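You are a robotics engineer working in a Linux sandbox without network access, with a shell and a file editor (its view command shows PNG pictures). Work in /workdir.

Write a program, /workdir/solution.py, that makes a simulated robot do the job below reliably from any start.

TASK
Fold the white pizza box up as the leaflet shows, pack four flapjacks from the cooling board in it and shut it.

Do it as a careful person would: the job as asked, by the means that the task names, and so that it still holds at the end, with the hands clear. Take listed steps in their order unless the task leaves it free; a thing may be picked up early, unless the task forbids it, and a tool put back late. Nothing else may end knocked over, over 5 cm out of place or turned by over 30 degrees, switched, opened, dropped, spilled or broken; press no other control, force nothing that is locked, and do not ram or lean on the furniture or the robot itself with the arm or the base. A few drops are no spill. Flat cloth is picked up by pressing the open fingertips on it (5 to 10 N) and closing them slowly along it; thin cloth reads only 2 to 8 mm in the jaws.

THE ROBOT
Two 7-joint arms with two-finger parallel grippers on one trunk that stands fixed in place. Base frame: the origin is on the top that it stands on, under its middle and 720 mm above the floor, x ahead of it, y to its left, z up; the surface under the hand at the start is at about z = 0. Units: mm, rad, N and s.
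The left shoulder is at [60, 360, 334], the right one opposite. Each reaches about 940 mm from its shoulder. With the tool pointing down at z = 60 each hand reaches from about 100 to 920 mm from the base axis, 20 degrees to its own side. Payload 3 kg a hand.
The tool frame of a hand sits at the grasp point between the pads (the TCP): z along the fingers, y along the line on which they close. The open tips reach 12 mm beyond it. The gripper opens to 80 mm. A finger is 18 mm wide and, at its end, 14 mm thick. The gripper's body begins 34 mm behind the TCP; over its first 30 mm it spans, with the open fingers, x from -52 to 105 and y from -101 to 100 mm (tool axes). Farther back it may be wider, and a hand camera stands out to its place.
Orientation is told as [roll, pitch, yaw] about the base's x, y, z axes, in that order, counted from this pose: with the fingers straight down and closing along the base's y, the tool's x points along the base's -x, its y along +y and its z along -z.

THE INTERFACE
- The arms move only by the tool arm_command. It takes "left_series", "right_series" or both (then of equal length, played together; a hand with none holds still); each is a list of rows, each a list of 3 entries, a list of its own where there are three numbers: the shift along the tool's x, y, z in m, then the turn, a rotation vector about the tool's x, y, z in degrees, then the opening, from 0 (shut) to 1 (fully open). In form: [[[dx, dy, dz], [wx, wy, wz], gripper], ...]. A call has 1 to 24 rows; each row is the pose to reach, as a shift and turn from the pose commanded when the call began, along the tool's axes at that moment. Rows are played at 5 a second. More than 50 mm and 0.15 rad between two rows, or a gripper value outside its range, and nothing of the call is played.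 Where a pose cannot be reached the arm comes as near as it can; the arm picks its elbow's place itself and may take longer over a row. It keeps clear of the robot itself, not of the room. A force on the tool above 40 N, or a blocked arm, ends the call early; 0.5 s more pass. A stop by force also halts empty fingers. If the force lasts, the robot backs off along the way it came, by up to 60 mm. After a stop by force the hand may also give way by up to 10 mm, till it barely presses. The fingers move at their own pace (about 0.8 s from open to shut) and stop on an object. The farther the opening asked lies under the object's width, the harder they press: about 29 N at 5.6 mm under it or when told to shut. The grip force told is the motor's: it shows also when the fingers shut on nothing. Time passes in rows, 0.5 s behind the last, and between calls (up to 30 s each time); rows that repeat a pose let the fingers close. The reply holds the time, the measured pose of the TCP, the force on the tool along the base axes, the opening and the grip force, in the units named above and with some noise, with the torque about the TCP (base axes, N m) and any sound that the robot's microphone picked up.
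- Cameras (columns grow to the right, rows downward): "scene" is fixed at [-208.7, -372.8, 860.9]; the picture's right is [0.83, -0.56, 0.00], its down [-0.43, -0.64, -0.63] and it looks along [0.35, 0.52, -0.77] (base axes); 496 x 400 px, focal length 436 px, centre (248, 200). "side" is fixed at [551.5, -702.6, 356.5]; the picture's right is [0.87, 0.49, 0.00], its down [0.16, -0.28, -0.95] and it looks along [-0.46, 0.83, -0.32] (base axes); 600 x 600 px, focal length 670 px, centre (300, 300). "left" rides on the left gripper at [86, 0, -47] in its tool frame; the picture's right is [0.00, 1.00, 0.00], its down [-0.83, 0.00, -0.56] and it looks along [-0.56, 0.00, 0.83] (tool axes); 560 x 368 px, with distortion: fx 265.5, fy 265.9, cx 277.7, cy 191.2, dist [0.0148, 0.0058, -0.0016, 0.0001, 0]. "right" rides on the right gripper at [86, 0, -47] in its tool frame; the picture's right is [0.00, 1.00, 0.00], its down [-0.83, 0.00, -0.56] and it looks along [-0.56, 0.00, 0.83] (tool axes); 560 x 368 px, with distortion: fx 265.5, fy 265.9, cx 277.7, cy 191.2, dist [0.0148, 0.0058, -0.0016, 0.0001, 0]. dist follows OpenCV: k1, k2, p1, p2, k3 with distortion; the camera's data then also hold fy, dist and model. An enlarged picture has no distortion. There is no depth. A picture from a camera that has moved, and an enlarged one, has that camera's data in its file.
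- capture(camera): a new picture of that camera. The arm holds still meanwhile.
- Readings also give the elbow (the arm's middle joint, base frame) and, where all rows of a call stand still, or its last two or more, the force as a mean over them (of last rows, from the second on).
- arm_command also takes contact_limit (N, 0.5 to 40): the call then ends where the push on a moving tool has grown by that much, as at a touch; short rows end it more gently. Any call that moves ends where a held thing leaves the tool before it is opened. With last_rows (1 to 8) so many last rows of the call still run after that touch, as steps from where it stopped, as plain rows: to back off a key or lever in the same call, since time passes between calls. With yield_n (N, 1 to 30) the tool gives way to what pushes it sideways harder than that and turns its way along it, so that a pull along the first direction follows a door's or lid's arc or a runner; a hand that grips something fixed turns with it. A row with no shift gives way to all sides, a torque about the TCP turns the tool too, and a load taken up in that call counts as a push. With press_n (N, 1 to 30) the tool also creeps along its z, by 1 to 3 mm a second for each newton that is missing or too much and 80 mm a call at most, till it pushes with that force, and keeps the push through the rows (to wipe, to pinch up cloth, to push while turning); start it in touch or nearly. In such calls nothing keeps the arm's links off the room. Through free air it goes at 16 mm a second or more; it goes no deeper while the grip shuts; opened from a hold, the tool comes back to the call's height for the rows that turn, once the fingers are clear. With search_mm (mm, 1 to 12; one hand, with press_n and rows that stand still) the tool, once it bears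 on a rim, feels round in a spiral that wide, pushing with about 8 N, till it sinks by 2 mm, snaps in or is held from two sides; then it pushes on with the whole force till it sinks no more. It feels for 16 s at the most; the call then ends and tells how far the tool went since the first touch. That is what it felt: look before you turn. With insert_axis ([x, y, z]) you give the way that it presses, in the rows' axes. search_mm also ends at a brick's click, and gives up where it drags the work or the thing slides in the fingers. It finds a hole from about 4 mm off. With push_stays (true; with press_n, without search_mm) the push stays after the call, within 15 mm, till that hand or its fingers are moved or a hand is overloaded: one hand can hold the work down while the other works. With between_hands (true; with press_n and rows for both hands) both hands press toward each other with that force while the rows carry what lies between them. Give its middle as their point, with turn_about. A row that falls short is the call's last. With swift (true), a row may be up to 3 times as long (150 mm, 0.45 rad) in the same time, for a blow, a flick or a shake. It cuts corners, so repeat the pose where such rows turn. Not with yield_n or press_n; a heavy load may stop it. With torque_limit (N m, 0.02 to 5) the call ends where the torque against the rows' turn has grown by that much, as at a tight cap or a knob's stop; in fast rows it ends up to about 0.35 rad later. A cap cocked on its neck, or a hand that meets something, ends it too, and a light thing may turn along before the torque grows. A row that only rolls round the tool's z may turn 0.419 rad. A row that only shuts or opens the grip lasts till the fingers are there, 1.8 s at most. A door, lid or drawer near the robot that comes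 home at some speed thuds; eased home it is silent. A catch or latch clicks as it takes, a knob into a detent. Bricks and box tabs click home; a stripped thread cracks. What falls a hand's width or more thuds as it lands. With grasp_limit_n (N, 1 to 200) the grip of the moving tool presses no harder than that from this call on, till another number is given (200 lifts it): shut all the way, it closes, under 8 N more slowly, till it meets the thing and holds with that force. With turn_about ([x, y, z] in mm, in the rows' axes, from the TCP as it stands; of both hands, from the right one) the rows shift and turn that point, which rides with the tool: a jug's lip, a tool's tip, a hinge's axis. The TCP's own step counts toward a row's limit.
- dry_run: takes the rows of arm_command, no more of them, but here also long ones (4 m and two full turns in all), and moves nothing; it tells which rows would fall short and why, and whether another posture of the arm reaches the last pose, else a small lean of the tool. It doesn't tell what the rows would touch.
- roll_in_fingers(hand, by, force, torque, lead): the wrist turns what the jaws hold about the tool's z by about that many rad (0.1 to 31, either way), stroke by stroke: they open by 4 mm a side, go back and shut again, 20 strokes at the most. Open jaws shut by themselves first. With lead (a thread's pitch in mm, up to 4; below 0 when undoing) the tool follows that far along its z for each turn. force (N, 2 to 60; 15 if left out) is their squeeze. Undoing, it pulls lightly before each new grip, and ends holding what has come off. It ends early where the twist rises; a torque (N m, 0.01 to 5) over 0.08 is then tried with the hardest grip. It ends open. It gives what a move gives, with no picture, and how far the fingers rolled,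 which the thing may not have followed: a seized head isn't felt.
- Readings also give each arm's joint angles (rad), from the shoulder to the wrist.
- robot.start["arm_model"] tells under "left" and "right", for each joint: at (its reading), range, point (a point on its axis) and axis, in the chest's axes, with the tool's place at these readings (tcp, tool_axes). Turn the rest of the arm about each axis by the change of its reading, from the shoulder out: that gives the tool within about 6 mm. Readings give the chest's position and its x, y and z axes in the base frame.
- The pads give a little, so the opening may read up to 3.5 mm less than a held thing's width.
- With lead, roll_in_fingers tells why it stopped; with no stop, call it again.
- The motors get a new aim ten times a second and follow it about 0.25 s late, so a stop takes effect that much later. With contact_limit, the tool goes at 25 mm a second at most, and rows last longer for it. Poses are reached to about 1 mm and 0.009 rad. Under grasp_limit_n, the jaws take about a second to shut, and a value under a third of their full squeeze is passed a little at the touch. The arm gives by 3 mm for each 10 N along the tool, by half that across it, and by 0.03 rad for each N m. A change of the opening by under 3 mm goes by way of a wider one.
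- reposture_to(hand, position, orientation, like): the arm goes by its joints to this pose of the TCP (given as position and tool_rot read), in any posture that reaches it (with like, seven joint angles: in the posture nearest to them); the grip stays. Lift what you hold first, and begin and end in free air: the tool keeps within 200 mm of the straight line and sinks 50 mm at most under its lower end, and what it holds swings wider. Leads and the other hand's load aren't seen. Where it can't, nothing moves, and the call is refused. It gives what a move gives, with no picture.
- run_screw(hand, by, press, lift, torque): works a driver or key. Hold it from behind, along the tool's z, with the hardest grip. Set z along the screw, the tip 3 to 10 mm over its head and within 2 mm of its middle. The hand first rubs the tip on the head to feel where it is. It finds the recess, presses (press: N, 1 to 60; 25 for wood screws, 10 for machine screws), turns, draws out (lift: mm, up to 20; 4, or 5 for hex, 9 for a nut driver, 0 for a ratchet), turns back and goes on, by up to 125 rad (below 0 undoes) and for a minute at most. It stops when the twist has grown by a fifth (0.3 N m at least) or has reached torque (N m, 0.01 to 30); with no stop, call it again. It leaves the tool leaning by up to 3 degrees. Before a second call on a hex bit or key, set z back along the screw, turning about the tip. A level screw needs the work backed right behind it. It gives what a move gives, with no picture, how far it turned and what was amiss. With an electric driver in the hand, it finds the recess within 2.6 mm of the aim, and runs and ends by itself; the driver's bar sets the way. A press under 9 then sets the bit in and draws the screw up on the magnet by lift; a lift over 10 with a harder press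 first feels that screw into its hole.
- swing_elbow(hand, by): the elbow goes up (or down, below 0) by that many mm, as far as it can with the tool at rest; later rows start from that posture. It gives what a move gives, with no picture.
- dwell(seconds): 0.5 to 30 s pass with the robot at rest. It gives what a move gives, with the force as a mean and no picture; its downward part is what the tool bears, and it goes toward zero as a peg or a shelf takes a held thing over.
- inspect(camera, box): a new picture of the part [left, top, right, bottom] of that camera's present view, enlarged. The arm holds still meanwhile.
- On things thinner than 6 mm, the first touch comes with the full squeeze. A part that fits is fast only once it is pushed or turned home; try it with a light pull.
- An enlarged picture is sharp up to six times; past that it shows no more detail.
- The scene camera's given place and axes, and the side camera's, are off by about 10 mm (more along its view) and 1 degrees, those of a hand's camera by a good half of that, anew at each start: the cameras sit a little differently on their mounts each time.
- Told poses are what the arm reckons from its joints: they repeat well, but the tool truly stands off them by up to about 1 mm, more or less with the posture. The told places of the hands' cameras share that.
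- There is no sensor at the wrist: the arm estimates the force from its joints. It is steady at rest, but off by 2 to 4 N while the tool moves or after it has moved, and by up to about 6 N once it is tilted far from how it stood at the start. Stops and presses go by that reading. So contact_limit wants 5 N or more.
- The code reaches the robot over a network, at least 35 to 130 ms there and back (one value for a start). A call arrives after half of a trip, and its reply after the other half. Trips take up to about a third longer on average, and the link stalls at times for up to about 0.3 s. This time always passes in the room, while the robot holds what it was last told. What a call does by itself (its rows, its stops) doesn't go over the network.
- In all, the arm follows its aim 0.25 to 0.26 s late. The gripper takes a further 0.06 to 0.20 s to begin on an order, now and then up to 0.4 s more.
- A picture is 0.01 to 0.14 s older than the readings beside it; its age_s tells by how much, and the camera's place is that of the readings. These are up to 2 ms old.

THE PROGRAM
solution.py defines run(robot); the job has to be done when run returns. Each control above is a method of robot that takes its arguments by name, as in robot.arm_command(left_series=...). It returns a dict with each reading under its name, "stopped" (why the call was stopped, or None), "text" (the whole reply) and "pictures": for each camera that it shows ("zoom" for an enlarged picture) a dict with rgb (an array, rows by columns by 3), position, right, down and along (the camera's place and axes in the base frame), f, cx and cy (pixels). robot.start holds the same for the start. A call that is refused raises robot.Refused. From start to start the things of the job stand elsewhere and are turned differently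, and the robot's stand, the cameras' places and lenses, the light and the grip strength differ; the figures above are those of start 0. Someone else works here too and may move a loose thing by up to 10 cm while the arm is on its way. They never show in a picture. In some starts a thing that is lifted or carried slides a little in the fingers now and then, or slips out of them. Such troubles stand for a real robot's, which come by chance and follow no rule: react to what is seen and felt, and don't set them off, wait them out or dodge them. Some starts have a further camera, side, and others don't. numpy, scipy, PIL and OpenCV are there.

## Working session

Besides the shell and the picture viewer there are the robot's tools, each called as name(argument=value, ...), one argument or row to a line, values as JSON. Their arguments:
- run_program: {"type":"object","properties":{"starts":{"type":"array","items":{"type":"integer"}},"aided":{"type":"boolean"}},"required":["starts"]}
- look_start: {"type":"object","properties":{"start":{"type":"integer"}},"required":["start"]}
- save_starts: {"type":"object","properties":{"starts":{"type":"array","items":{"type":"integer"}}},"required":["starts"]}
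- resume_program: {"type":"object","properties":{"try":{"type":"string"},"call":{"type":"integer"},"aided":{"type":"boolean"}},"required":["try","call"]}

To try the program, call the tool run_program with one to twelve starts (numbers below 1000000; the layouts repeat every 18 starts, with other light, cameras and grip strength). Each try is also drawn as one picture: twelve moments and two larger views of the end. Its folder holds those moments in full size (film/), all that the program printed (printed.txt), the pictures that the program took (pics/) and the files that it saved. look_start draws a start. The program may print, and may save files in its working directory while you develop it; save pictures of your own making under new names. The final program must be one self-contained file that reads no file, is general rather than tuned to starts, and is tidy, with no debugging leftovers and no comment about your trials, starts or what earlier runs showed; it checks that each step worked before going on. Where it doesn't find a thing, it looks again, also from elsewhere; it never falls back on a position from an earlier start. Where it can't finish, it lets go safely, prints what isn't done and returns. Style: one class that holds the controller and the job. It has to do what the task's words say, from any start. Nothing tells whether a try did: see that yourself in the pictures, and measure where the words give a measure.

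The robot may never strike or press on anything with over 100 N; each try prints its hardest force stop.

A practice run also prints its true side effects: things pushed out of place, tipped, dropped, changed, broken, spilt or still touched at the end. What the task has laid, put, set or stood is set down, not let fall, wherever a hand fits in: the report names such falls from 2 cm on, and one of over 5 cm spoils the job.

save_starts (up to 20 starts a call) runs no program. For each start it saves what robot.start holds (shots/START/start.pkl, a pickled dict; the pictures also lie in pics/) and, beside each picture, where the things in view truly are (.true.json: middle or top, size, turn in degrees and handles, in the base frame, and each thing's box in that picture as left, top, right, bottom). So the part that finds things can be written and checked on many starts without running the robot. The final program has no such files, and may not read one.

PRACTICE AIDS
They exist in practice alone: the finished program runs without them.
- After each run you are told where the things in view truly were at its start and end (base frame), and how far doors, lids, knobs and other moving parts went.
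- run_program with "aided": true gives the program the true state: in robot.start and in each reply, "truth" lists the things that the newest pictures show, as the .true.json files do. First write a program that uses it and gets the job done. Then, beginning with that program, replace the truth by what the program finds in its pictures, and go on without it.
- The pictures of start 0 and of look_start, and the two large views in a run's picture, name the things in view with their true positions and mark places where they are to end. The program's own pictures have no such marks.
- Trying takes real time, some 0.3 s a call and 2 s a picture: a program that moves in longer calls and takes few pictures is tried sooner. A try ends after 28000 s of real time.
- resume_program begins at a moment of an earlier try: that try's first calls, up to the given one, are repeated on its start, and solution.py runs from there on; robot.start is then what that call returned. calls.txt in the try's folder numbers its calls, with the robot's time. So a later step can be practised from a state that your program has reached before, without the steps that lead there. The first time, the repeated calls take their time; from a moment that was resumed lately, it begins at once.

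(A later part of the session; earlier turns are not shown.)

```bash
cd /workdir/dev; ls; ls parts; cat parts/10_head.py parts/20_motion.py
```

```text
base.py
chk.py
clr.py
fake.py
harness.py
hj.py
kin.py
last.sh
log.sh
mk.sh
mont.py
parts
parts_v1
rep.py
s.py
scan.py
vis.py
10_head.py
20_motion.py
40_fold.py
45_lid.py
50_pack.py
55_shut.py
60_job.py
"""Fold a pizza box from its blank, pack four flapjacks in it and shut it.

Box frame: the origin is on the table under the middle of the box's floor,
u points to the lid, v to the left and z up. Lengths are in mm, angles in degrees.
"""
import re

import cv2
import numpy as np
from scipy.optimize import least_squares
from scipy.spatial.transform import Rotation

OTHER = {"left": "right", "right": "left"}
SIDE = {"left": 1, "right": -1}
DOWN = np.diag([-1.0, 1.0, -1.0])

# A fingertip: half its width, its thickness, and its reach beyond the TCP.
TIP_X, TIP_Y, TIP_Z = 8.8, 13.3, 12.0

# The card.
CARD = 3.0
WALL = 38.0
SIDE_V = 76.0
END_U = 81.5
EAR_U = 78.5
BACK = 38.5
LID = 153.0
WING_V = 72.0
TUCK = 29.0

# Angles of the back wall and the lid: as they spring back, while the wings are folded, and for packing.
LID_UP = (51.0, 44.0)
LID_BACK = (44.0, 26.0)
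LID_OPEN = (22.0, 12.0)

GRIP_Z = 17.0

# Where both arms reach all round the blank.
WORK_PLACE = (320.0, -112.0)


class Trouble(Exception):
    """A step could not be done."""


def vec(*values):
    return np.array(values, float)


def cos(angle):
    return np.cos(np.radians(angle))


def sin(angle):
    return np.sin(np.radians(angle))


def rot(axis, angle):
    return Rotation.from_euler(axis, angle, degrees=True).as_matrix()


def tool(yaw, lean=0.0, roll=0.0):
    """Axes of a hand that points down; it leans toward its camera, which is at -u for yaw 0."""
    return rot("z", yaw) @ rot("y", -lean) @ rot("x", roll) @ DOWN


def lid_point(wall, lid, height, depth=0.0):
    """A point `height` up the lid and `depth` inside it, for these angles of the back wall and the lid."""
    return vec(END_U + BACK * cos(wall) + height * cos(wall + lid) - depth * sin(wall + lid), 0,
               CARD / 2 + BACK * sin(wall) + height * sin(wall + lid) + depth * cos(wall + lid))


POSTURE = {
    "left side": (1.0, 0.2, 0.0, 2.7, 0.0, 0.2, -0.6),
    "right side": (-0.5, 0.3, 0.6, 2.8, -1.4, 0.2, -0.2),
    "right holds side": (-0.1, 0.3, 0.4, 2.6, -2.2, -0.2, 0.8),
    "left holds side": (0.6, 0.4, 0.4, 2.5, 0.1, 0.1, -0.8),
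    "left holds front": (1.7, 0.4, -0.4, 2.4, -0.1, 0.3, 1.4),
    "right ears": (-1.1, 0.8, 1.2, 2.6, -1.3, 0.8, -1.9),
    "right holds back": (-0.7, 0.8, 1.1, 2.4, -1.0, 0.8, -1.9),
    "left parks": (1.8, 0.2, -2.35, 2.1, 0.15, 1.2, -0.65),
    "right packs": (0.0, 0.5, 1.0, 2.4, -1.0, 0.6, 0.2),
    "left returns": (0.0, -0.2, -0.5, 2.1, -0.1, 1.2, -0.5),
    "right clicks": (0.0, 0.1, 0.4, 2.8, -2.4, -0.2, 1.3),
    "right turns": (-0.5, 0.5, 0.8, 2.6, -1.3, 0.4, -0.5),
    "right wings": (-1.3, 0.6, 1.7, 2.4, -0.7, 1.0, -0.8),
    "right shuts": (-1.2, 0.5, 1.4, 2.4, -0.6, 0.6, -0.8),
    "left shuts": (0.6, 0.4, 0.1, 2.0, -0.2, 0.6, -0.2),
    "left rolls": (1.3, 0.3, 0.0, 2.5, 0.0, 0.4, -0.2),
}


class PizzaBoxJob:
    def __init__(self, robot):
        self.robot = robot
        self.now = robot.start
        self.aim = {hand: self.pose(hand) for hand in SIDE}
        self.jaw = {hand: min(80.0, self.now[hand + "_grip_width"]) for hand in SIDE}
        self.rows = {hand: [] for hand in SIDE}
        self.set_box(*WORK_PLACE, 0.0)

    # ---- moving ----

    def set_box(self, x, y, yaw):
        self.origin, self.yaw, self.axes = vec(x, y, 0), yaw, rot("z", yaw)

    def pose(self, hand):
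        turn = Rotation.from_euler("xyz", self.now[hand + "_tool_rot"]).as_matrix()
        return vec(*self.now[hand + "_position"]), turn @ DOWN

    def place(self, hand):
        """The measured TCP in the box frame."""
        return self.axes.T @ (self.pose(hand)[0] - self.origin)

    def force(self, hand):
        """The force on the tool in the box frame."""
        return self.axes.T @ vec(*self.now.get(hand + "_mean force", self.now[hand + "_ft_force"]))

    def last_row(self, hand):
        return self.rows[hand][-1] if self.rows[hand] else (*self.aim[hand], self.jaw[hand])

    def to_base(self, hand, point=None, axes=None, jaw=None, speed=200.0, rest=0):
        """Queue a straight move to a pose in the base frame, and `rest` rows of standing there."""
        start, start_axes, start_jaw = self.last_row(hand)
        shift = np.zeros(3) if point is None else vec(*point) - start
        turn = np.zeros(3) if axes is None else Rotation.from_matrix(start_axes.T @ axes).as_rotvec()
        opening = 0.0 if jaw is None else jaw - start_jaw
        count = max(1, int(np.ceil(max(np.linalg.norm(shift) * 5 / speed, np.linalg.norm(turn) / 0.145))))
        for row in range(1, count + rest + 1):
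            part = min(1.0, row / count)
            self.rows[hand].append((start + part * shift, start_axes @ Rotation.from_rotvec(part * turn).as_matrix(),
                                    start_jaw + part * opening))

    def to(self, hand, point=None, axes=None, **how):
        """Queue a straight move to a pose in the box frame."""
        self.to_base(hand, None if point is None else self.origin + self.axes @ vec(*point),
                     None if axes is None else self.axes @ axes, **how)

    def by(self, hand, shift, **how):
        """Queue a shift along the box's axes."""
        self.to_base(hand, self.last_row(hand)[0] + self.axes @ vec(*shift), **how)

    def series(self, hand, rows):
        start, start_axes = self.aim[hand]
        return [[(start_axes.T @ (point - start) / 1000).tolist(),
                 Rotation.from_matrix(start_axes.T @ axes).as_rotvec(degrees=True).tolist(),
                 float(np.clip(jaw / 80, 0, 1))] for point, axes, jaw in rows]

    def play(self, may_stop=False, **options):
        """Play the queued rows of both hands; tell whether they ran to their end."""
        count = max(map(len, self.rows.values()))
        queued = {hand: rows + rows[-1:] * (count - len(rows)) for hand, rows in self.rows.items() if rows}
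        self.rows = {hand: [] for hand in SIDE}
        done = 0
        while done < count:
            parts = {hand: rows[done:done + 24] for hand, rows in queued.items()}
            self.now = self.robot.arm_command(
                **{hand + "_series": self.series(hand, part) for hand, part in parts.items()}, **options)
            stop = self.now["stopped"] or ("out of reach" in self.now["text"] and "out of reach")
            for hand, part in parts.items():
                self.aim[hand] = self.pose(hand) if stop or "press_n" in options else part[-1][:2]
                self.jaw[hand] = part[-1][2]
            if stop and may_stop:
                return False
            parted = re.search(r"row (\d+) .*held thing left", self.now["text"])
            if parted:
                # Card that parts from one finger while it is being folded is no reason to stop.
                done += int(parted.group(1))
                for hand, rows in queued.items():
                    self.to_base(hand, *rows[done - 1])
                    self.rows[hand] += rows[done:]
                return self.play(**options)
            if stop:
                raise Trouble(f"the {' and '.join(parts)} hand was held up: {stop}")
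            done += 24
        return True

    def settle(self, hand, tries=2):
        """Play the queued rows, which end in free air, and take out what error is left."""
        point, axes, _ = self.last_row(hand)
        self.play()
        for _ in range(tries):
            at, at_axes = self.pose(hand)
            if np.abs(at - point).max() < 0.4 and Rotation.from_matrix(at_axes.T @ axes).magnitude() < 0.01:
                break
            self.aim[hand] = at, at_axes
            self.to_base(hand, point, axes, rest=1)
            self.play()

    def posture(self, hand, point, axes, like):
        self.posture_base(hand, self.origin + self.axes @ vec(*point), self.axes @ axes, like)

    def posture_base(self, hand, point, axes, like):
        """Go by the joints to a pose, in the arm posture nearest to `like`."""
        self.now = self.robot.reposture_to(hand=hand, position=point.tolist(), like=list(like),
                                           orientation=Rotation.from_matrix(axes @ DOWN).as_euler("xyz").tolist())
        self.aim[hand] = self.pose(hand) if self.now["stopped"] else (point, axes)
        if self.now["stopped"]:
            raise Trouble(f"the {hand} arm was held up: {self.now['stopped']}")

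    def touch(self, hand, shift, speed=4.0, limit=5.0):
        """Feel along `shift`; give the place of the TCP at the touch, or None."""
        start, axes = self.aim[hand]
        self.by(hand, shift, speed=speed)
        if self.play(may_stop=True, contact_limit=limit):
            return None
        way = self.axes @ vec(*shift) / np.linalg.norm(shift)
        self.aim[hand] = start + way * ((self.pose(hand)[0] - start) @ way), axes
        return self.place(hand)
```

```bash
cd /workdir/dev; cat parts/40_fold.py parts/45_lid.py
```

```text
    # ---- folding ----

    def felt(self, hand, way, least, free):
        """Whether the tool, pushing along `way`, meets at least that much more force than `free`."""
        return (free - self.force(hand)) @ vec(*way) >= least

    def draw_blank(self):
        """Hook two fingertips into the floor's slots and draw the blank to the work place."""
        axes = tool(0, -35)
        edge = axes @ vec(-TIP_X, 0, TIP_Z)
        self.to("right", vec(-60, 0, 60) - edge, axes, jaw=70)
        self.locate("slots")
        self.to("right", vec(-80, 0, CARD + 3) - edge, axes, speed=100)
        self.settle("right", 1)
        top = self.touch("right", (0, 0, -8))
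        self.by("right", (8, 0, -2.2), speed=8)
        self.to("right", jaw=50, rest=2)
        self.play()
        hook = vec(-73, 0, 0) - edge
        hook[2] = top[2] - 2
        self.set_box(*WORK_PLACE, 0.0)
        self.to("right", hook, axes, speed=40)
        self.play()
        self.by("right", (-3, 0, 10), speed=50)
        self.to("right", (30, 0, 120))
        self.play()

    def hold(self, hand, u, v, axes, like, push=28.0):
        """Press the card to the table with two open fingertips, and keep pressing."""
        low = TIP_Z * -axes[2, 2] + TIP_X * abs(axes[2, 0]) + CARD
        self.to(hand, (u, v, 90), axes, jaw=64)
        self.play()
        self.posture(hand, (u, v, 80), axes, like)
        self.to(hand, (u, v, low + 3), speed=120, rest=1)
        self.to(hand, (u, v, low - 1), speed=5)
        self.play(may_stop=True)
        self.to(hand, rest=4)
        self.play(press_n=push, push_stays=True)

    def let_go(self, hand, height=70.0):
        """End a press and lift the hand."""
        self.by(hand, (0, 0, height), rest=1)
        self.play()
        self.aim[hand] = self.pose(hand)

    def fold_over(self, hand, hinge, yaw, width, most, like):
        """Lift a flat panel by its edge and bend it over by `most`, so that it springs back to upright."""
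        out = rot("z", yaw) @ vec(-1, 0, 0)

        def corner(reach, z, lean=0.0, **how):
            axes = tool(yaw, lean)
            self.to(hand, vec(*hinge, z + table) + reach * out - axes @ vec(-TIP_X, 0, TIP_Z), axes, **how)

        table = 0.0
        corner(width + 6, 68, jaw=0)
        self.play()
        self.posture(hand, vec(*hinge, 80) + (width + 6 + TIP_X) * out, tool(yaw), like)
        corner(width + 5, 3, speed=100)
        self.settle(hand, 1)
        table = self.touch(hand, (0, 0, -7), speed=3.5)[2] - TIP_Z
        corner(width + 4, 0.6)
        self.settle(hand, 1)
        corner(width - 6, 0.6, speed=12)
        self.play()
        for angle in range(8, 57, 8):
            corner((width - 6) * cos(angle), 0.6 + (width - 5) * sin(angle))
        self.to(hand, rest=3)
        self.play()
        corner(width - 4, 0.8 * width, speed=60)
        corner(width + 4, 0.5 * width)
        corner(width + 4, 3, rest=1)
        corner(width - 4, 3, speed=15)
        self.play()
        for angle in range(20, 60, 10):
            corner(width * cos(angle) - 2, max(3, width * sin(angle) - 8.5))
        for angle in range(54, most + 1, 3):
            lean, arm = np.clip(angle - 60, 0, 10), width - 9
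            if angle + lean < 90:
                corner(width * cos(angle) + 1.5 * sin(angle) - 10 * sin(lean), width * sin(angle) - 8.5, lean)
            else:
                corner(arm * cos(angle) + 1.5 * sin(angle), 1.5 + arm * sin(angle) - 1.5 * cos(angle), lean)
        self.play()
        self.now = self.robot.dwell(seconds=12)
        corner(-0.3 * width, width - 6, 10, speed=40)
        corner(4, width - 2, 10, speed=40)
        corner(20, 50)
        self.play()

    def fold_ears(self, hand, end, most=150):
        """Sweep the two ears at one end (+1 back, -1 front) inward, well past square."""
        axes, side = tool(90 + 90 * end), 87.0
        for sign in (1, -1):
            def finger(angle, z, gap=0.0, **how):
                along = vec(end * cos(angle), -sign * sin(angle), 0)
                normal = vec(end * sin(angle), sign * cos(angle), 0)
                jaw = np.interp(angle, (0, 60), (80, 50))
                height = np.interp(angle, (70, 110), (35, 19))
                hinge = vec(end * EAR_U, sign * (SIDE_V + height * cos(side)), z + TIP_Z)
                off = CARD / 2 + gap + TIP_X * abs(normal[0]) + TIP_Y / 2 * abs(normal[1])
                self.to(hand, hinge + 30 * along + off * normal - vec(0, sign * (jaw + TIP_Y) / 2, 0), axes,
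                        jaw=jaw, **how)

            finger(-25, 50, gap=4, rest=1)
            finger(-25, 20, gap=4, speed=100, rest=1)
            for angle in np.linspace(-25, most, 20):
                finger(angle, 20)
            self.to(hand, rest=5)
            self.play()
            finger(most - 25, 24)
            finger(most - 50, 34)
            finger(most - 70, 55, speed=60)
            self.play()

    def roll_front(self):
        hand = "left"

        def back(u, z, v, jaw=0.0, **how):
            axes = tool(-90)
            self.to(hand, vec(u, v, z + table) - axes @ vec(0, jaw / 2 + TIP_Y, TIP_Z), axes, jaw=jaw, **how)

        table = 0.0
        back(-END_U - 86, 60, 0)
        self.play()
        self.posture(hand, (-END_U - 86 - TIP_Y, 0, 50), tool(-90), POSTURE["left rolls"])
        back(-END_U - 85, 3, 0, speed=100)
        self.settle(hand, 1)
        table = self.touch(hand, (0, 0, -7), speed=3.5)[2] - TIP_Z
        back(-END_U - 84, 0.5, 0)
        self.settle(hand, 1)
        back(-END_U - 74, 0.5, 0, speed=12)
        self.play()
        for angle in range(6, 66, 6):
            back(-END_U - WALL - 35 * cos(angle), 0.5 + 36 * sin(angle), 0)
        self.to(hand, rest=3)
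        self.play()
        back(-END_U - 66, 42, 0, speed=40)
        back(-END_U - 86, 34, 0, speed=60)
        back(-END_U - 86, 6, 0, rest=1)
        back(-END_U - 72, 6, 0, speed=25)
        self.play()
        for angle in range(15, 91, 5):
            back(-END_U - 73 * cos(angle), 75 * sin(angle) - 9, np.clip((angle - 60) * 1.5, 0, 44), np.clip((angle - 60) * 1.2, 0, 34))
        self.play()
        for angle in range(10, 91, 10):
            reach = np.interp(angle, (60, 90), (36, 44))
            back(-END_U + reach * sin(angle) - 1.5 * cos(angle), 39.5 + reach * cos(angle) + 1.5 * sin(angle), 44,
                 np.interp(angle, (30, 90), (34, 46)), speed=25)
        self.play()
        for part in ((10, 20), (30, 40), (50, 60)):
            for angle in part:
                reach = np.interp(angle, (0, 60), (25, 33))
                pad = -75.5 + reach * cos(angle) + 1.5 * sin(angle)
                back(pad + TIP_Y, 39.3 - reach * sin(angle) + 1.5 * cos(angle), 44,
                     pad - np.interp(angle, (0, 25, 55), (-97, -90, -83.5)), speed=15)
            self.play()
        back(-62 + TIP_Y, 9, 44, 21, speed=10)
        self.play()
        back(-72 + TIP_Y, 9, 44, 10, speed=8)
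        self.play()
        self.to(hand, jaw=0, rest=3)
        self.play()

    def click_tabs(self):
        """Press on the rolled wall, which the left jaws guide, until its tabs click into the slots."""
        self.let_go("right", 80)
        self.to("right", (100, -60, 110), tool(180), jaw=0)
        self.to("right", (90, -100, 110), tool(90, 12))
        self.play()
        self.posture("right", (60, -100, 110), tool(90, 12), POSTURE["right holds side"])
        self.to("right", (-78, -100, 90))
        self.play()
        self.posture("right", (-78, -80, 80), tool(90, 12), POSTURE["right clicks"])
        self.to("right", (-78, -64, 60))
        self.play()
        self.to("left", jaw=9.2, rest=3)
        self.play()
        self.to("right", rest=7)
        self.play(press_n=26, push_stays=True)
        self.to("left", jaw=0, rest=3)
        self.play()
        self.let_go("right", 30)

    def slide_box(self, x, y, yaw=0.0):
        """Slide the box over the table by the left hand's grip on its front wall."""
        point, axes = self.aim["left"]
        point, axes = self.axes.T @ (point - self.origin), self.axes.T @ axes
        self.set_box(x, y, yaw)
        self.to("left", point, axes, speed=50, rest=1)
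        self.play()

    def raise_lid(self):
        """Lift the far end of the blank, stand the lid up, and push the back wall up under it."""
        hand, hinge, length = "right", END_U + BACK, LID + TUCK

        def corner(u, z, lean=0.0, **how):
            axes = tool(180, lean)
            self.to(hand, vec(u, 0, z + table) - axes @ vec(-TIP_X, 0, TIP_Z), axes, **how)

        table = 0.0
        corner(hinge + length + 6, 70, jaw=0)
        corner(hinge + length + 6, 3, speed=100)
        self.settle(hand, 1)
        table = self.touch(hand, (0, 0, -7), speed=3.5)[2] - TIP_Z
        corner(hinge + length + 5, 0.6)
        self.settle(hand, 1)
        edge = self.touch(hand, (-14, 0, 0), speed=5, limit=6)
        reach = edge[0] - TIP_X - hinge - 2
        for angle in (0, 1, 2, *range(4, 31, 2)):
            corner(hinge + reach * cos(angle), 0.6 + (reach + 2) * sin(angle), speed=40)
        self.to(hand, rest=6)
        self.play()
        for angle in range(28, 17, -2):
            corner(hinge + (reach + 1) * cos(angle), 0.6 + (reach + 3) * sin(angle))
        corner(hinge + length + 6, 50, speed=40)
        corner(hinge + length + 6, 3, rest=1)
        corner(hinge + reach, 3, speed=20)
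        self.play()
        for angle in range(3, 97, 3):
            arm = length - 3 - 16 * sin(angle) ** 2
            corner(hinge + arm * cos(angle) + 1.5 * sin(angle), max(3, arm * sin(angle)),
                   np.interp(angle, (50, 90), (0, 32)), speed=60)
        self.play()
        corner(hinge - 24, 150, 32, speed=60)
        corner(hinge - 24, 100, 32, speed=60)
        corner(hinge + 6, 10.2, 30, speed=100, rest=1)
        corner(hinge - 3, 10.2, 30, speed=15)
        self.play()
        for angle in range(16, 101, 4):
            corner(END_U + (BACK - 2) * cos(angle), CARD / 2 + (BACK - 1) * sin(angle), 32, speed=25)
        self.play()
        self.now = self.robot.dwell(seconds=12)
        for angle in range(96, 50, -6):
            corner(END_U + (BACK + 3) * cos(angle), CARD / 2 + (BACK + 3) * sin(angle), 32)
        corner(hinge + 45, 60, 32, speed=60)
        self.play()

    def fold_wing(self, sign, standing):
        """Pinch a wing of the standing lid from above and turn it in, while the lid leans back."""
        hand = "right"

        def pinch(angle, lid=LID_BACK, height=134.0, **how):
            turn = rot("y", 90 - sum(lid)) @ rot("z", sign * angle)
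            self.to(hand, lid_point(*lid, height) + vec(0, sign * WING_V, 0) + turn @ vec(0, sign * 23, 0),
                    turn @ tool(90, -sign * 14), **how)

        pinch(0, standing, 215, jaw=80)
        pinch(0, standing, speed=120)
        pinch(0, jaw=20, speed=100, rest=1)
        self.play()
        self.to(hand, jaw=0, rest=2)
        self.play()
        for angle in range(7, 98, 5):
            pinch(angle)
        self.play()
        self.now = self.robot.dwell(seconds=10)
        for angle in range(90, 54, -5):
            pinch(angle)
        self.to(hand, jaw=10, rest=3)
        pinch(55, height=215, speed=100)
        self.play()

    def fold_flap(self):
        """Pinch the flap from above and bend it in, while the lid leans back."""
        hand = "right"

        def pinch(angle, back, height=26.0, **how):
            lid = vec(*LID_BACK) + back * (vec(*LID_OPEN) - LID_BACK)
            turn = rot("y", 90 - sum(lid) - angle)
            self.to(hand, lid_point(*lid, LID) + turn @ vec(0, -20, height), turn @ tool(90), **how)

        pinch(0, -0.1, 75, jaw=80)
        pinch(0, -0.1, speed=120)
        pinch(0, 0, jaw=20, rest=2)
        self.play()
        self.to(hand, jaw=0, rest=2)
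        self.play()
        for angle in range(5, 106, 5):
            pinch(angle, min(1, angle / 80))
        self.play()
        self.now = self.robot.dwell(seconds=10)
        for angle in range(100, 59, -5):
            pinch(angle, 1)
        self.to(hand, jaw=30, rest=3)
        self.by(hand, (0, 0, 80), speed=80)
        self.play()
```

```bash
cd /workdir/dev; cat parts/50_pack.py parts/55_shut.py parts/60_job.py; cat mk.sh; cat harness.py 2>/dev/null; cat log.sh last.sh
```

```text
    # ---- packing ----

    def park_left(self):
        """Let go of the front wall, and turn the left shoulder away from the cooling board."""
        self.to("left", jaw=20, rest=3)
        self.by("left", (0, 0, 60), speed=100)
        self.to_base("left", (280, 0, 250))
        self.to_base("left", (400, 0, 380), tool(-45))
        self.to_base("left", (520, 300, 400))
        self.to_base("left", (500, 620, 400), DOWN)
        self.play()
        self.posture_base("left", vec(500, 620, 400), DOWN, POSTURE["left parks"])

    def pack(self, cake, u, v, yaw=90, lean=0):
        """Carry one flapjack, given as (x, y, foot, turn), to its place in the box."""
        hand, aside = "right", vec(0, -11 * np.sign(v) * (u > 0), 0)
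        grip = vec(*cake[:2], cake[2] + GRIP_Z) + rot("z", cake[3]) @ aside
        self.posture_base(hand, vec(225, 70, 120), tool(yaw, lean), POSTURE["right packs"])
        self.to(hand, jaw=78)
        self.to_base(hand, (max(grip[0], 190), grip[1], 100), tool(yaw + cake[3], lean))
        self.to_base(hand, grip + vec(0, 0, 45))
        self.locate("near", False)
        self.to_base(hand, grip, speed=80, rest=1)
        self.play()
        self.to(hand, jaw=0)
        self.play(grasp_limit_n=4.5)
        low, high = GRIP_Z + 38, GRIP_Z + 48
        self.to_base(hand, (*grip[:2], low), speed=60, rest=1)
        self.play()
        self.to_base(hand, (max(grip[0], 190), grip[1], low), speed=120)
        self.to_base(hand, (215, 40, low), speed=120)
        self.play()
        self.to(hand, (0, 125, high), tool(yaw, lean), speed=120)
        self.play()
        self.to(hand, vec(u, v, high) + aside, speed=80)
        self.play()
        self.to(hand, vec(u, v, CARD + GRIP_Z + 12) + aside, speed=60)
        self.to(hand, vec(u, v, CARD + GRIP_Z + 0.8) + aside, speed=12, rest=1)
        self.play()
        self.to(hand, jaw=58)
        self.play()
        self.by(hand, (0, 0, 45), speed=80)
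        if u < 0:
            self.to(hand, (u + 48, v, 60))
            self.play()
            self.to(hand, jaw=0)
            self.play(grasp_limit_n=200)
            self.to(hand, (u + 48, v, 20), speed=80)
            self.to(hand, (-34.5 + 26 + TIP_Y, v, 20), speed=20, rest=1)
            self.by(hand, (5, 0, 0))
        self.by(hand, (0, 0, 60))
        self.to_base(hand, (300, -30, 110))
        self.play()

    # ---- shutting ----

    def pinch_side(self):
        """Take hold of the top of the left side."""
        self.posture_base("left", vec(500, 620, 400), DOWN, POSTURE["left returns"])
        self.to_base("left", (520, 300, 400))
        self.to_base("left", (310, 40, 350), jaw=30)
        self.to("left", (-8, SIDE_V, 150), tool(0))
        self.play()
        self.posture("left", (-8, SIDE_V, 110), tool(0), POSTURE["left holds front"])
        self.to("left", (-8, SIDE_V, 40), speed=80, rest=1)
        self.play()
        self.to("left", jaw=0)
        self.play()

    def raise_wall(self):
        """Push the back wall upright with the lid against the left hand, so that the wall leads when the box is shut."""
        hand = "right"

        def corner(u, z, lean=32.0, **how):
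            axes = tool(180, lean)
            self.to(hand, vec(u, 40, z) - axes @ vec(-TIP_X, 0, TIP_Z), axes, **how)

        corner(230, 200, jaw=0)
        corner(230, 70)
        corner(200, 26)
        corner(118, 26, speed=60)
        self.play()
        for angle in range(42, 95, 4):
            corner(END_U + (BACK - 2) * cos(angle) + 1.5, CARD / 2 + (BACK - 2) * sin(angle),
                   np.interp(angle, (42, 80), (32, 40)), speed=25)
        self.play()
        self.now = self.robot.dwell(seconds=12)
        corner(170, 45, speed=50)
        self.play()

    def lower_lid(self):
        """Squeeze both wings in, and draw the lid forward and down by them until they are between the sides."""
        def pose(hand, wall, lid, v, depth=20.0, rise=0.0):
            sign = SIDE[hand]
            axes = tool(-60, 6) if hand == "left" else rot("y", np.interp(wall + lid, (80, 140), (0, 14))) @ tool(80, 6)
            corner = lid_point(wall, lid, 128, depth) + vec(0, sign * v, rise)
            return corner - axes @ vec(-TIP_X, -sign * TIP_Y, TIP_Z), axes

        def both(*where, **how):
            for hand in SIDE:
                self.to(hand, *pose(hand, *where), **how)

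        for hand in ("right", "left"):
            self.posture(hand, *pose(hand, 45, 31, 104, -4, 70), POSTURE[hand + " shuts"])
        both(45, 31, 104, -4, speed=100)
        both(45, 31, 84, -4, speed=50)
        both(53, 36, 84, 15, speed=50, rest=1)
        both(53, 36, 72.5, speed=20, rest=1)
        self.play()
        path = np.array([(53, 36, 0), (62, 41, 6), (74, 53, 13), (80, 59, 19), (84, 62, 23), (87, 65, 27), (89, 68, 30)])
        start = self.origin
        for step in np.linspace(0, 6, 25)[1:]:
            wall, lid, drawn = (np.interp(step, range(7), part) for part in path.T)
            self.origin = start - drawn * self.axes[:, 0]
            both(wall, lid, 72.5)
            if step % 2 == 0:
                self.play()
        self.origin = self.origin + 6 * self.axes[:, 0]
        for hand, sign in SIDE.items():
            self.by(hand, (0, sign * 8, 0), speed=10)
            self.by(hand, (0, sign * 25, 0), speed=60)
            self.by(hand, (30, 0, 90))
        self.play()

    def tuck_flap(self):
        """Back the box with the right hand; the left presses the lid down and steers the flap in."""
        def back(u, z=31.0, **how):
            axes = tool(180, 24)
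            self.to("right", vec(u, -5, z) - axes @ vec(-TIP_X, 0, TIP_Z), axes, **how)

        def front(u, z, **how):
            axes = rot("y", -5) @ tool(-76, 10)
            self.to("left", vec(u, 22, z) - axes @ vec(-TIP_X, -40, TIP_Z), axes, **how)

        self.to("right", (130, -60, 170), tool(120, 10))
        back(105, 110, jaw=80)
        back(98, speed=100)
        self.play()
        front(-96, 150, jaw=80)
        front(-96, 102, speed=80)
        self.play()
        back(83, speed=20)
        self.play()
        for z in np.linspace(102, 60, 16):
            self.origin = self.origin - self.axes[:, 0]
            back(83)
            front(-96, z)
        self.play()
        front(-94, 68, speed=40)
        for angle in range(60, -1, -10):
            front(-67 - 21 * sin(angle) - 1.5 * cos(angle), 75 - 21 * cos(angle) + 1.5 * sin(angle), speed=15)
        self.play()
        front(-69, 46, speed=8, rest=1)
        self.play()
        front(-80, 62, speed=50)
        self.play()
        self.to("left", (-58, 32, 76), tool(-76, 10), jaw=0, speed=50, rest=2)
        self.play()
        self.to("left", (-58, 32, 56), speed=10, rest=1)
        self.play()
        self.touch("left", (0, 0, -4), limit=6)
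        self.now = self.robot.dwell(seconds=10)
        self.by("left", (0, 0, 80), speed=80)
        self.by("right", (15, 0, 0), speed=50)
        self.by("right", (0, 0, 80))
        self.play()

    # ---- the job ----

    def lay_out(self):
        self.to_base("right", (400, -125, 250), DOWN)
        self.to_base("right", (340, -80, 240), tool(80, -25))
        self.locate("first")
        self.to_base("right", (340, -125, 200), tool(0, -35))
        self.locate("second")
        self.draw_blank()

    def fold_sides(self):
        self.to("right", (40, 10, 190), tool(90, -20))
        self.locate("flat")
        self.to("right", (120, -50, 140), tool(90))
        self.play()
        self.posture("right", (120, -50, 140), tool(90), POSTURE["right turns"])
        self.locate("flat")
        self.hold("right", 22, -50, tool(90, 12), POSTURE["right side"])
        at = self.pose("left")[0]
        self.to_base("left", (at[0] - 20, at[1], max(at[2], 350)), DOWN)
        self.to_base("left", (330, 200, 350))
        self.to_base("left", (250, 130, 260), tool(-45))
        self.play()
        self.fold_over("left", (-30, SIDE_V), -90, WALL, 153, POSTURE["left side"])
        self.let_go("right", 50)
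        self.to("right", (90, -70, 130), tool(90), jaw=80)
        self.locate("left side")
        self.to("right", (70, -130, 90), tool(90))
        self.play()
        self.hold("left", 10, 38, tool(-90, 12), POSTURE["left holds side"])
        self.fold_over("right", (50, -SIDE_V), 90, WALL, 153, POSTURE["right side"])
        self.let_go("left")
        self.to("left", (-90, 30, 90), tool(-90))
        self.to("right", (90, -70, 130), tool(90), jaw=80)
        self.locate("right side")

    def fold_all_ears(self):
        self.hold("left", -100, 0, tool(0, 10), POSTURE["left holds front"], 15)
        self.to("right", (110, -40, 80), tool(180))
        self.play()
        self.posture("right", (110, -30, 75), tool(180), POSTURE["right ears"])
        self.fold_ears("right", 1)
        self.to("right", (110, 0, 120), tool(180, -5), jaw=80)
        self.locate("back ears")
        self.hold("right", 160, 0, tool(180), POSTURE["right holds back"], 15)
        self.let_go("left", 60)
        self.fold_ears("left", -1)
        self.to("left", (-180, 0, 70), tool(-90), jaw=0)
        self.play()
        self.let_go("right")
        self.to("right", (40, -12, 130), tool(180, -5), jaw=80)
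        self.locate("front ears")

    def fold_front(self):
        self.hold("right", 57, -12, tool(180, 15), POSTURE["right holds back"])
        self.roll_front()
        self.click_tabs()

    def fold_lid(self):
        self.by("right", (0, 0, 30))
        self.to("right", (70, -110, 110))
        self.play()
        self.posture("right", (110, -90, 110), tool(100), POSTURE["right turns"])
        self.locate("front")
        self.to("right", (200, -40, 110), tool(170))
        self.play()
        self.posture("right", (200, -40, 110), tool(170), POSTURE["right holds back"])
        self.slide_box(258, -130)
        self.raise_lid()
        self.to("right", (250, -20, 150), tool(160, 10))
        self.to("right", (250, -40, 260), tool(110))
        self.play()
        self.posture("right", (240, -50, 270), tool(90), POSTURE["right wings"])
        self.slide_box(335, -140, -5)
        self.locate("lid up", False)

    def fold_tucks(self):
        self.fold_wing(-1, LID_UP)
        self.by("right", (40, 0, 30))
        self.play()
        self.slide_box(320, -160, -20)
        self.fold_wing(1, (46, 28))
        self.fold_flap()

    def pack_all(self):
        self.by("right", (-60, 0, 70))
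        self.play()
        self.slide_box(330, -110)
        self.park_left()
        self.to_base("right", (350, -50, 260))
        self.play()
        self.posture_base("right", vec(260, 30, 200), tool(90, 10), POSTURE["right packs"])
        self.to("right", (0, 40, 170), tool(90, -20), jaw=80)
        self.locate("empty")
        for cake, place in zip(self.find_cakes(), ((-19, -26), (-19, 26), (37, -26), (37, 26, 90, 10))):
            self.pack(cake, *place)
            self.to("right", (0, 40, 170), tool(90, -20), jaw=80)
            self.play(grasp_limit_n=200)
            self.locate("packed")

    def shut(self):
        self.to("right", (100, -40, 250), tool(120), jaw=0)
        self.play()
        self.posture("right", (180, -40, 250), tool(170, 10), POSTURE["right holds back"])
        self.pinch_side()
        self.slide_box(255, -130)
        self.raise_wall()
        self.to("right", (225, 20, 260), tool(150, 10))
        self.to("right", (220, -130, 270), tool(90))
        self.play()
        self.slide_box(392, -170)
        self.to("left", jaw=30, rest=3)
        self.by("left", (0, 0, 60))
        self.to("left", (-20, 110, 260), tool(-60, 6), jaw=0)
        self.locate("standing")
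        self.lower_lid()
        self.locate("lowered")
        self.tuck_flap()
        self.to("left", (-100, 120, 200), tool(-60))
        self.play()
        self.to("right", (30, 0, 170), tool(170, -15))
        self.locate("shut")

    def run(self):
        for step in (self.lay_out, self.fold_sides, self.fold_all_ears, self.fold_front, self.fold_lid,
                     self.fold_tucks, self.pack_all, self.shut):
            step()
#!/bin/bash
# build a dev solution: parts + harness + test from stdin
cd /workdir; cat dev/parts/*.py dev/harness.py - > solution.py; python3 -m py_compile solution.py


# ================= dev harness =================
import pickle, re, sys, traceback
np.set_printoptions(precision=1,suppress=True,linewidth=200)
STD=re.compile(r'^(clock|(left|right)_(position|tool_rot|ft_force|torque|grip_width|grip_force|joint angles|elbow):|chest|(left|right) joints allow)')
class Spy:
    def __init__(s,robot): s.r=robot; s.start=robot.start; s.Refused=robot.Refused; s.n=0; s.hist=[]; s.seen={}; s.cakes=[]; s.job=None; s.last=robot.start; s.quiet=False
    def tr(s,r):
        o=[]
        for t in r.get('truth') or []:
            if t['name']=='white pizza box':
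                x=np.array([*t['centre'],t['yaw']+90,t['tilt']])
                if np.abs(s.seen.get('box',x+9)-x).max()>1.1: o.append('BOX(%d,%d,%d y%d t%d)'%tuple(x)); s.seen['box']=x
            elif 'now' in t and 'pizza' in t['name']:
                k=''.join(w[0] for w in t['name'][16:].split())
                if abs(s.seen.get(k,0)-t['now'])>0.9: o.append('%s=%.0f'%(k,t['now'])); s.seen[k]=t['now']
        for t in r.get('truth') or []:
            if t['name']=='flapjack':
                k=(*t['centre'],t['yaw'],t['tilt'])
                if not any(np.abs(np.subtract(k,q)).max()<1.1 for q in s.cakes):
                    s.cakes.append(k); j=s.job; o.append('cake(%d,%d,%d y%d t%d)'%(*(j.axes.T@(vec(*t['centre'])-j.origin)).round(),t['yaw']+90-j.yaw,t['tilt']))
        T={t['name'][16:]:t for t in r.get('truth') or [] if 'pizza' in t['name']}
        if 'lid' in T and 'back wall' not in T and '' in T:
            d=np.array(T['lid']['centre'])-T['lid']['pivot']; b=np.degrees(np.arctan2(d[2],d[0]))%360; b=(b if b<270 else b-360)-T['lid']['now']
            if abs(s.seen.get('bw',0)-b)>1.5: o.append('bw~%.0f'%b); s.seen['bw']=b
        return ' '.join(sorted(o))
    def __getattr__(s,name):
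        def call(**kw):
            r=getattr(s.r,name)(**kw); s.n+=1; j=s.job
            if 'truth' in r: s.last=r
            f=sys._getframe(1)
            while f.f_code.co_name in('play','settle','touch','posture','posture_base','wait','look'): f=f.f_back
            s.hist.append({k:v for k,v in r.items() if k!='pictures'})
            if s.quiet: return r
            hs=[h for h in SIDE if h+'_series' in kw or kw.get('hand')==h or name=='dwell']
            x=' / '.join(l for l in r['text'].split('\n') if not STD.match(l) and 'stops so far' not in l and 'mean force' not in l and 'still pressing' not in l) if hs else ''
            x=re.sub(r'stopped in row (\d+) .*as much as was asked.*?tool got',r'TOUCH\1',x).replace('out of reach, approached as far as the arm can','OOR')
            print(s.n,f.f_code.co_name[:11],'' if name=='arm_command' else name[:4],'t%.0f'%r.get('clock',0),*['%s%s F%s w%.1f'%(h[0].upper(),j.axes.T@(vec(*r[h+'_position'])-j.origin),(j.axes.T@vec(*r.get(h+'_mean force',r[h+'_ft_force']))).round().astype(int),r[h+'_grip_width']) for h in hs],s.tr(r),x)
            return r
        return call
class Dev(PizzaBoxJob):
    def __init__(s,robot):
        spy=Spy(robot); spy.job=s; super().__init__(spy)
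    def true_box(s):
        T={t['name']:t for t in s.robot.last['truth']}; t=T['white pizza box']; yaw=t['yaw']+90
        ys=[np.degrees(np.arctan2(u['axis'][1],u['axis'][0])) for n,u in T.items() if n[16:] in('back wall','lid','lid flap','left side','right side','front wall')]
        if ys: yaw+=np.mean([(y-yaw+45)%90-45 for y in ys])
        return t['centre'][0],t['centre'][1],yaw
    def setup(s,run,n=None):
        if hasattr(s,'fake'):
            import kin
            h=[x for x in pickle.load(open(f'/workdir/runs/{run}/hist.pkl','rb'))[:n] if 'left_joint angles' in x][-1]; f=s.robot.r
            for k in SIDE: f.q[k]=np.array(h[k+'_joint angles']); f.cmd[k]=kin.fk(k,f.q[k]); s.aim[k]=f.cmd[k]; f.w[k]=s.jaw[k]=h[k+'_grip_width']
            s.robot.last=h; f.box=s.true_box(); s.now=f.reply()
        s.frame()
    def keep(s,name):
        s.play(); r=s.robot.capture(camera='right')
        if not hasattr(s,'fake'): pickle.dump(r,open('look_%03d_%s.pkl'%(s.robot.n,name.replace(' ','_')),'wb'))
        return r
    def locate(s,name,use=True):
        s.keep(name)
        if use and not hasattr(s,'fake'):
            o,y=s.origin,s.yaw; s.frame(); print('   located',name,(s.axes.T@(s.origin-o))[:2],'%.1f'%(s.yaw-y))
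        elif name=='first': s.set_box(150,-125,0)
    def find_cakes(s):
        s.to_base('right',(230,40,170),tool(90,0)); r=s.keep('cakes')
        if hasattr(s,'fake'): return [(202,134,8,7),(202,226,8,-1),(98,134,8,3),(98,226,8,6)]
        c=[(*t['centre'][:2],8,t['yaw']+90) for t in r['truth'] if t['name']=='flapjack']
        return sorted(c,key=lambda k:-3*k[0]+k[1])
    def frame(s): s.set_box(*s.true_box())
    def snap(s,cam,p=None,r=150):
        if p is None: return s.robot.capture(camera=cam)
        c=CAMS[cam]; d=s.origin+s.axes@vec(*p)-c['position']; z=d@c['along']; u=c['cx']+c['f']*(d@c['right'])/z; v=c['cy']+c['f']*(d@c['down'])/z; k=c['f']*r/z
        return s.robot.inspect(camera=cam,box=[int(max(0,u-k)),int(max(0,v-k)),int(min(2*c['cx'],u+k)),int(min(2*c['cy'],v+k))])
CAMS={'scene':dict(position=vec(-208.7,-372.8,860.9),right=vec(.83,-.56,0),down=vec(-.43,-.64,-.63),along=vec(.35,.52,-.77),f=436,cx=248,cy=200),
      'side':dict(position=vec(551.5,-702.6,356.5),right=vec(.87,.49,0),down=vec(.16,-.28,-.95),along=vec(-.46,.83,-.32),f=670,cx=300,cy=300)}
def run(robot):
    j=Dev(robot)
    try: test(j)
    except Exception: traceback.print_exc(limit=-2,file=sys.stdout)
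    pickle.dump(j.robot.hist,open('hist.pkl','wb'))
    print(' '*3000)
#!/bin/bash
# log.sh RUNDIR from to : calls from..to of a run, without cakes unless CAKE=1
f=/workdir/runs/$1/printed.txt
awk -v a=${2:-0} -v b=${3:-9999} '{ if ($1 ~ /^[0-9]+$/) n=$1; if (n>=a && n<=b) print }' $f | { if [ -z "$CAKE" ]; then sed 's/cake([^)]*) *//g'; else cat; fi; } | sed 's/ *$//; s/  */ /g; s/\[ /[/g' | grep -v '^$' | grep -v '^ *File\|^Traceback\|^ *\^\|^ raise\|capt t0$' | cut -c1-${W:-260}
#!/bin/bash
# show last run: log + montage
d=$(ls -d runs/* | tail -1); echo $d; sed 's/ *$//' $d/printed.txt | cut -c1-${3:-330}
f=$(ls $d/pics/*.png 2>/dev/null | grep -v /000_); [ -n "$f" ] && python3 dev/mont.py /tmp/a.png ${1:-3} ${2:-0} $f
tail -n1 $d/calls.txt
```

```bash
cd /workdir; dev/log.sh 066_start5 0 30; echo ------; dev/log.sh 066_start11 84 112
```

```text
1 keep t4 R[19.6 32. 240.1] F[0 -1 2] w80.0 BOX(179,-124,2 y-5 t0)
 located first [-139.6 -23.2] -4.6
3 keep t6 R[160.8 11. 199.8] F[1 -1 0] w80.0
 located second [0. 0.] 0.0
5 keep t9 R[-60.5 0.1 75.1] F[2 -1 1] w70.1
 located slots [0. 0.] 0.0
7 draw_blank t10 R[-80.9 -0.2 21. ] F[2 -2 2] w70.1
8 draw_blank t11 R[-80. 0.5 21.1] F[0 -2 1] w70.1
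9 draw_blank t13 R[-80.1 0.2 18.1] F[0 -1 1] w70.1 TOUCH5
10 draw_blank t16 R[-71.9 0.3 15.7] F[2 -1 0] w49.9 BOX(182,-124,2 y-5 t0)
11 draw_blank t20 R[-72.4 -0.9 17.5] F[-4 -1 10] w50.2 BOX(317,-126,2 y-8 t0)
12 draw_blank t22 R[30.7 -2. 120.8] F[0 0 0] w49.9
13 keep t25 R[40.3 9. 190.2] F[0 -1 0] w49.9
 located flat [-1. -14.3] -8.0
15 fold_sides t26 R[120.6 -52.1 140.1] F[1 -1 0] w49.9
16 fold_sides repo t31 R[120.4 -50.1 140.1] F[1 -1 0] w49.9
 located flat [0. 0.] 0.0
18 hold t32 R[43.8 -49.9 101.4] F[-1 0 1] w64.0 right hand OOR: row 3 (row 3: the arm would meet the robot's body; short by 24.0 mm and 0.052 rad)
 self.play()
 ~~~~~~~~~^^
<run_path>.Trouble: the right hand was held up: out of reach
------
84 fold_ears t180 L[-58.4 -20.1 33.1] F[0 0 2] w49.8 rfe=151 rs=85
85 fold_ears t182 L[-95.3 -18.5 67.6] F[0 -2 3] w49.8 rfe=81
86 fold_all_ea t184 L[-180.4 0.1 70.5] F[-1 1 2] w0.0
87 let_go t186 R[160. -0.6 79.4] F[-1 -1 -4] w64.1
88 keep t187 R[40.4 -11.8 130.8] F[1 0 -3] w80.1 ls=81 rs=81
 located front ears [1. 1.] 0.0
90 hold t188 R[57.1 -11.4 91.3] F[0 0 -3] w64.1
91 hold repo t189 R[57. -11.4 79.9] F[1 -2 -1] w64.1
92 hold t191 R[57.5 -12. 17.2] F[0 -1 0] w64.1
93 hold t193 R[57.2 -11.7 16.6] F[0 -5 25] w64.1
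94 roll_front t194 L[-181.1 0.2 72.7] F[-2 0 2] w0.0
95 roll_front repo t194 L[-181. -0.4 50.2] F[0 -3 1] w0.0
96 roll_front t196 L[-179.8 -0.3 15.7] F[-1 -2 0] w0.0
97 roll_front t196 L[-180. 0.5 14.4] F[-2 -2 1] w0.0
98 roll_front t198 L[-180.1 0.1 12.2] F[-2 -1 4] w0.0 TOUCH7
99 roll_front t199 L[-179.1 0.8 12.3] F[-3 -2 1] w0.0
100 roll_front t200 L[-178.4 -0.6 13.4] F[0 -2 1] w0.0
101 roll_front t202 L[-174.9 -0.6 13.3] F[-16 0 3] w0.0
102 roll_front t205 L[-151.8 -0.3 47. ] F[-7 1 9] w0.0 iw=54 wt=12
103 roll_front t208 L[-169. -0.2 19.6] F[-7 0 5] w0.0 iw=27 wt=3
104 roll_front t211 L[-111.6 42.2 80.1] F[-4 -7 4] w33.3 fw=59 iw=56 lfe=82 rfe=82 wt=15
105 roll_front t216 L[-73.5 43.1 55. ] F[-2 0 6] w45.1 fw=94 iw=66 lfe=113 ls=80 rfe=117 wt=28
106 roll_front t218 L[-68.7 42.2 51.8] F[-5 4 21] w40.9 iw=68 wt=32
107 roll_front t219 L[-66. 41.7 51.4] F[-1 -1 4] w37.5 BOX(326,-113,2 y1 t0) fw=92 iw=70 lfe=100 ls=81 rfe=102 stopped in row 4 (left hand): the force on the tool passed its limit at 42 N (the readings are from after the stop); the commanded pose is now the me
 self.play()
 ~~~~~~~~~^^
<run_path>.Trouble: the left hand was held up: stopped in row 4 (left hand): the force on the tool passed its limit at 42 N (the readings are from after the stop); the commanded pose is now the measured one
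```

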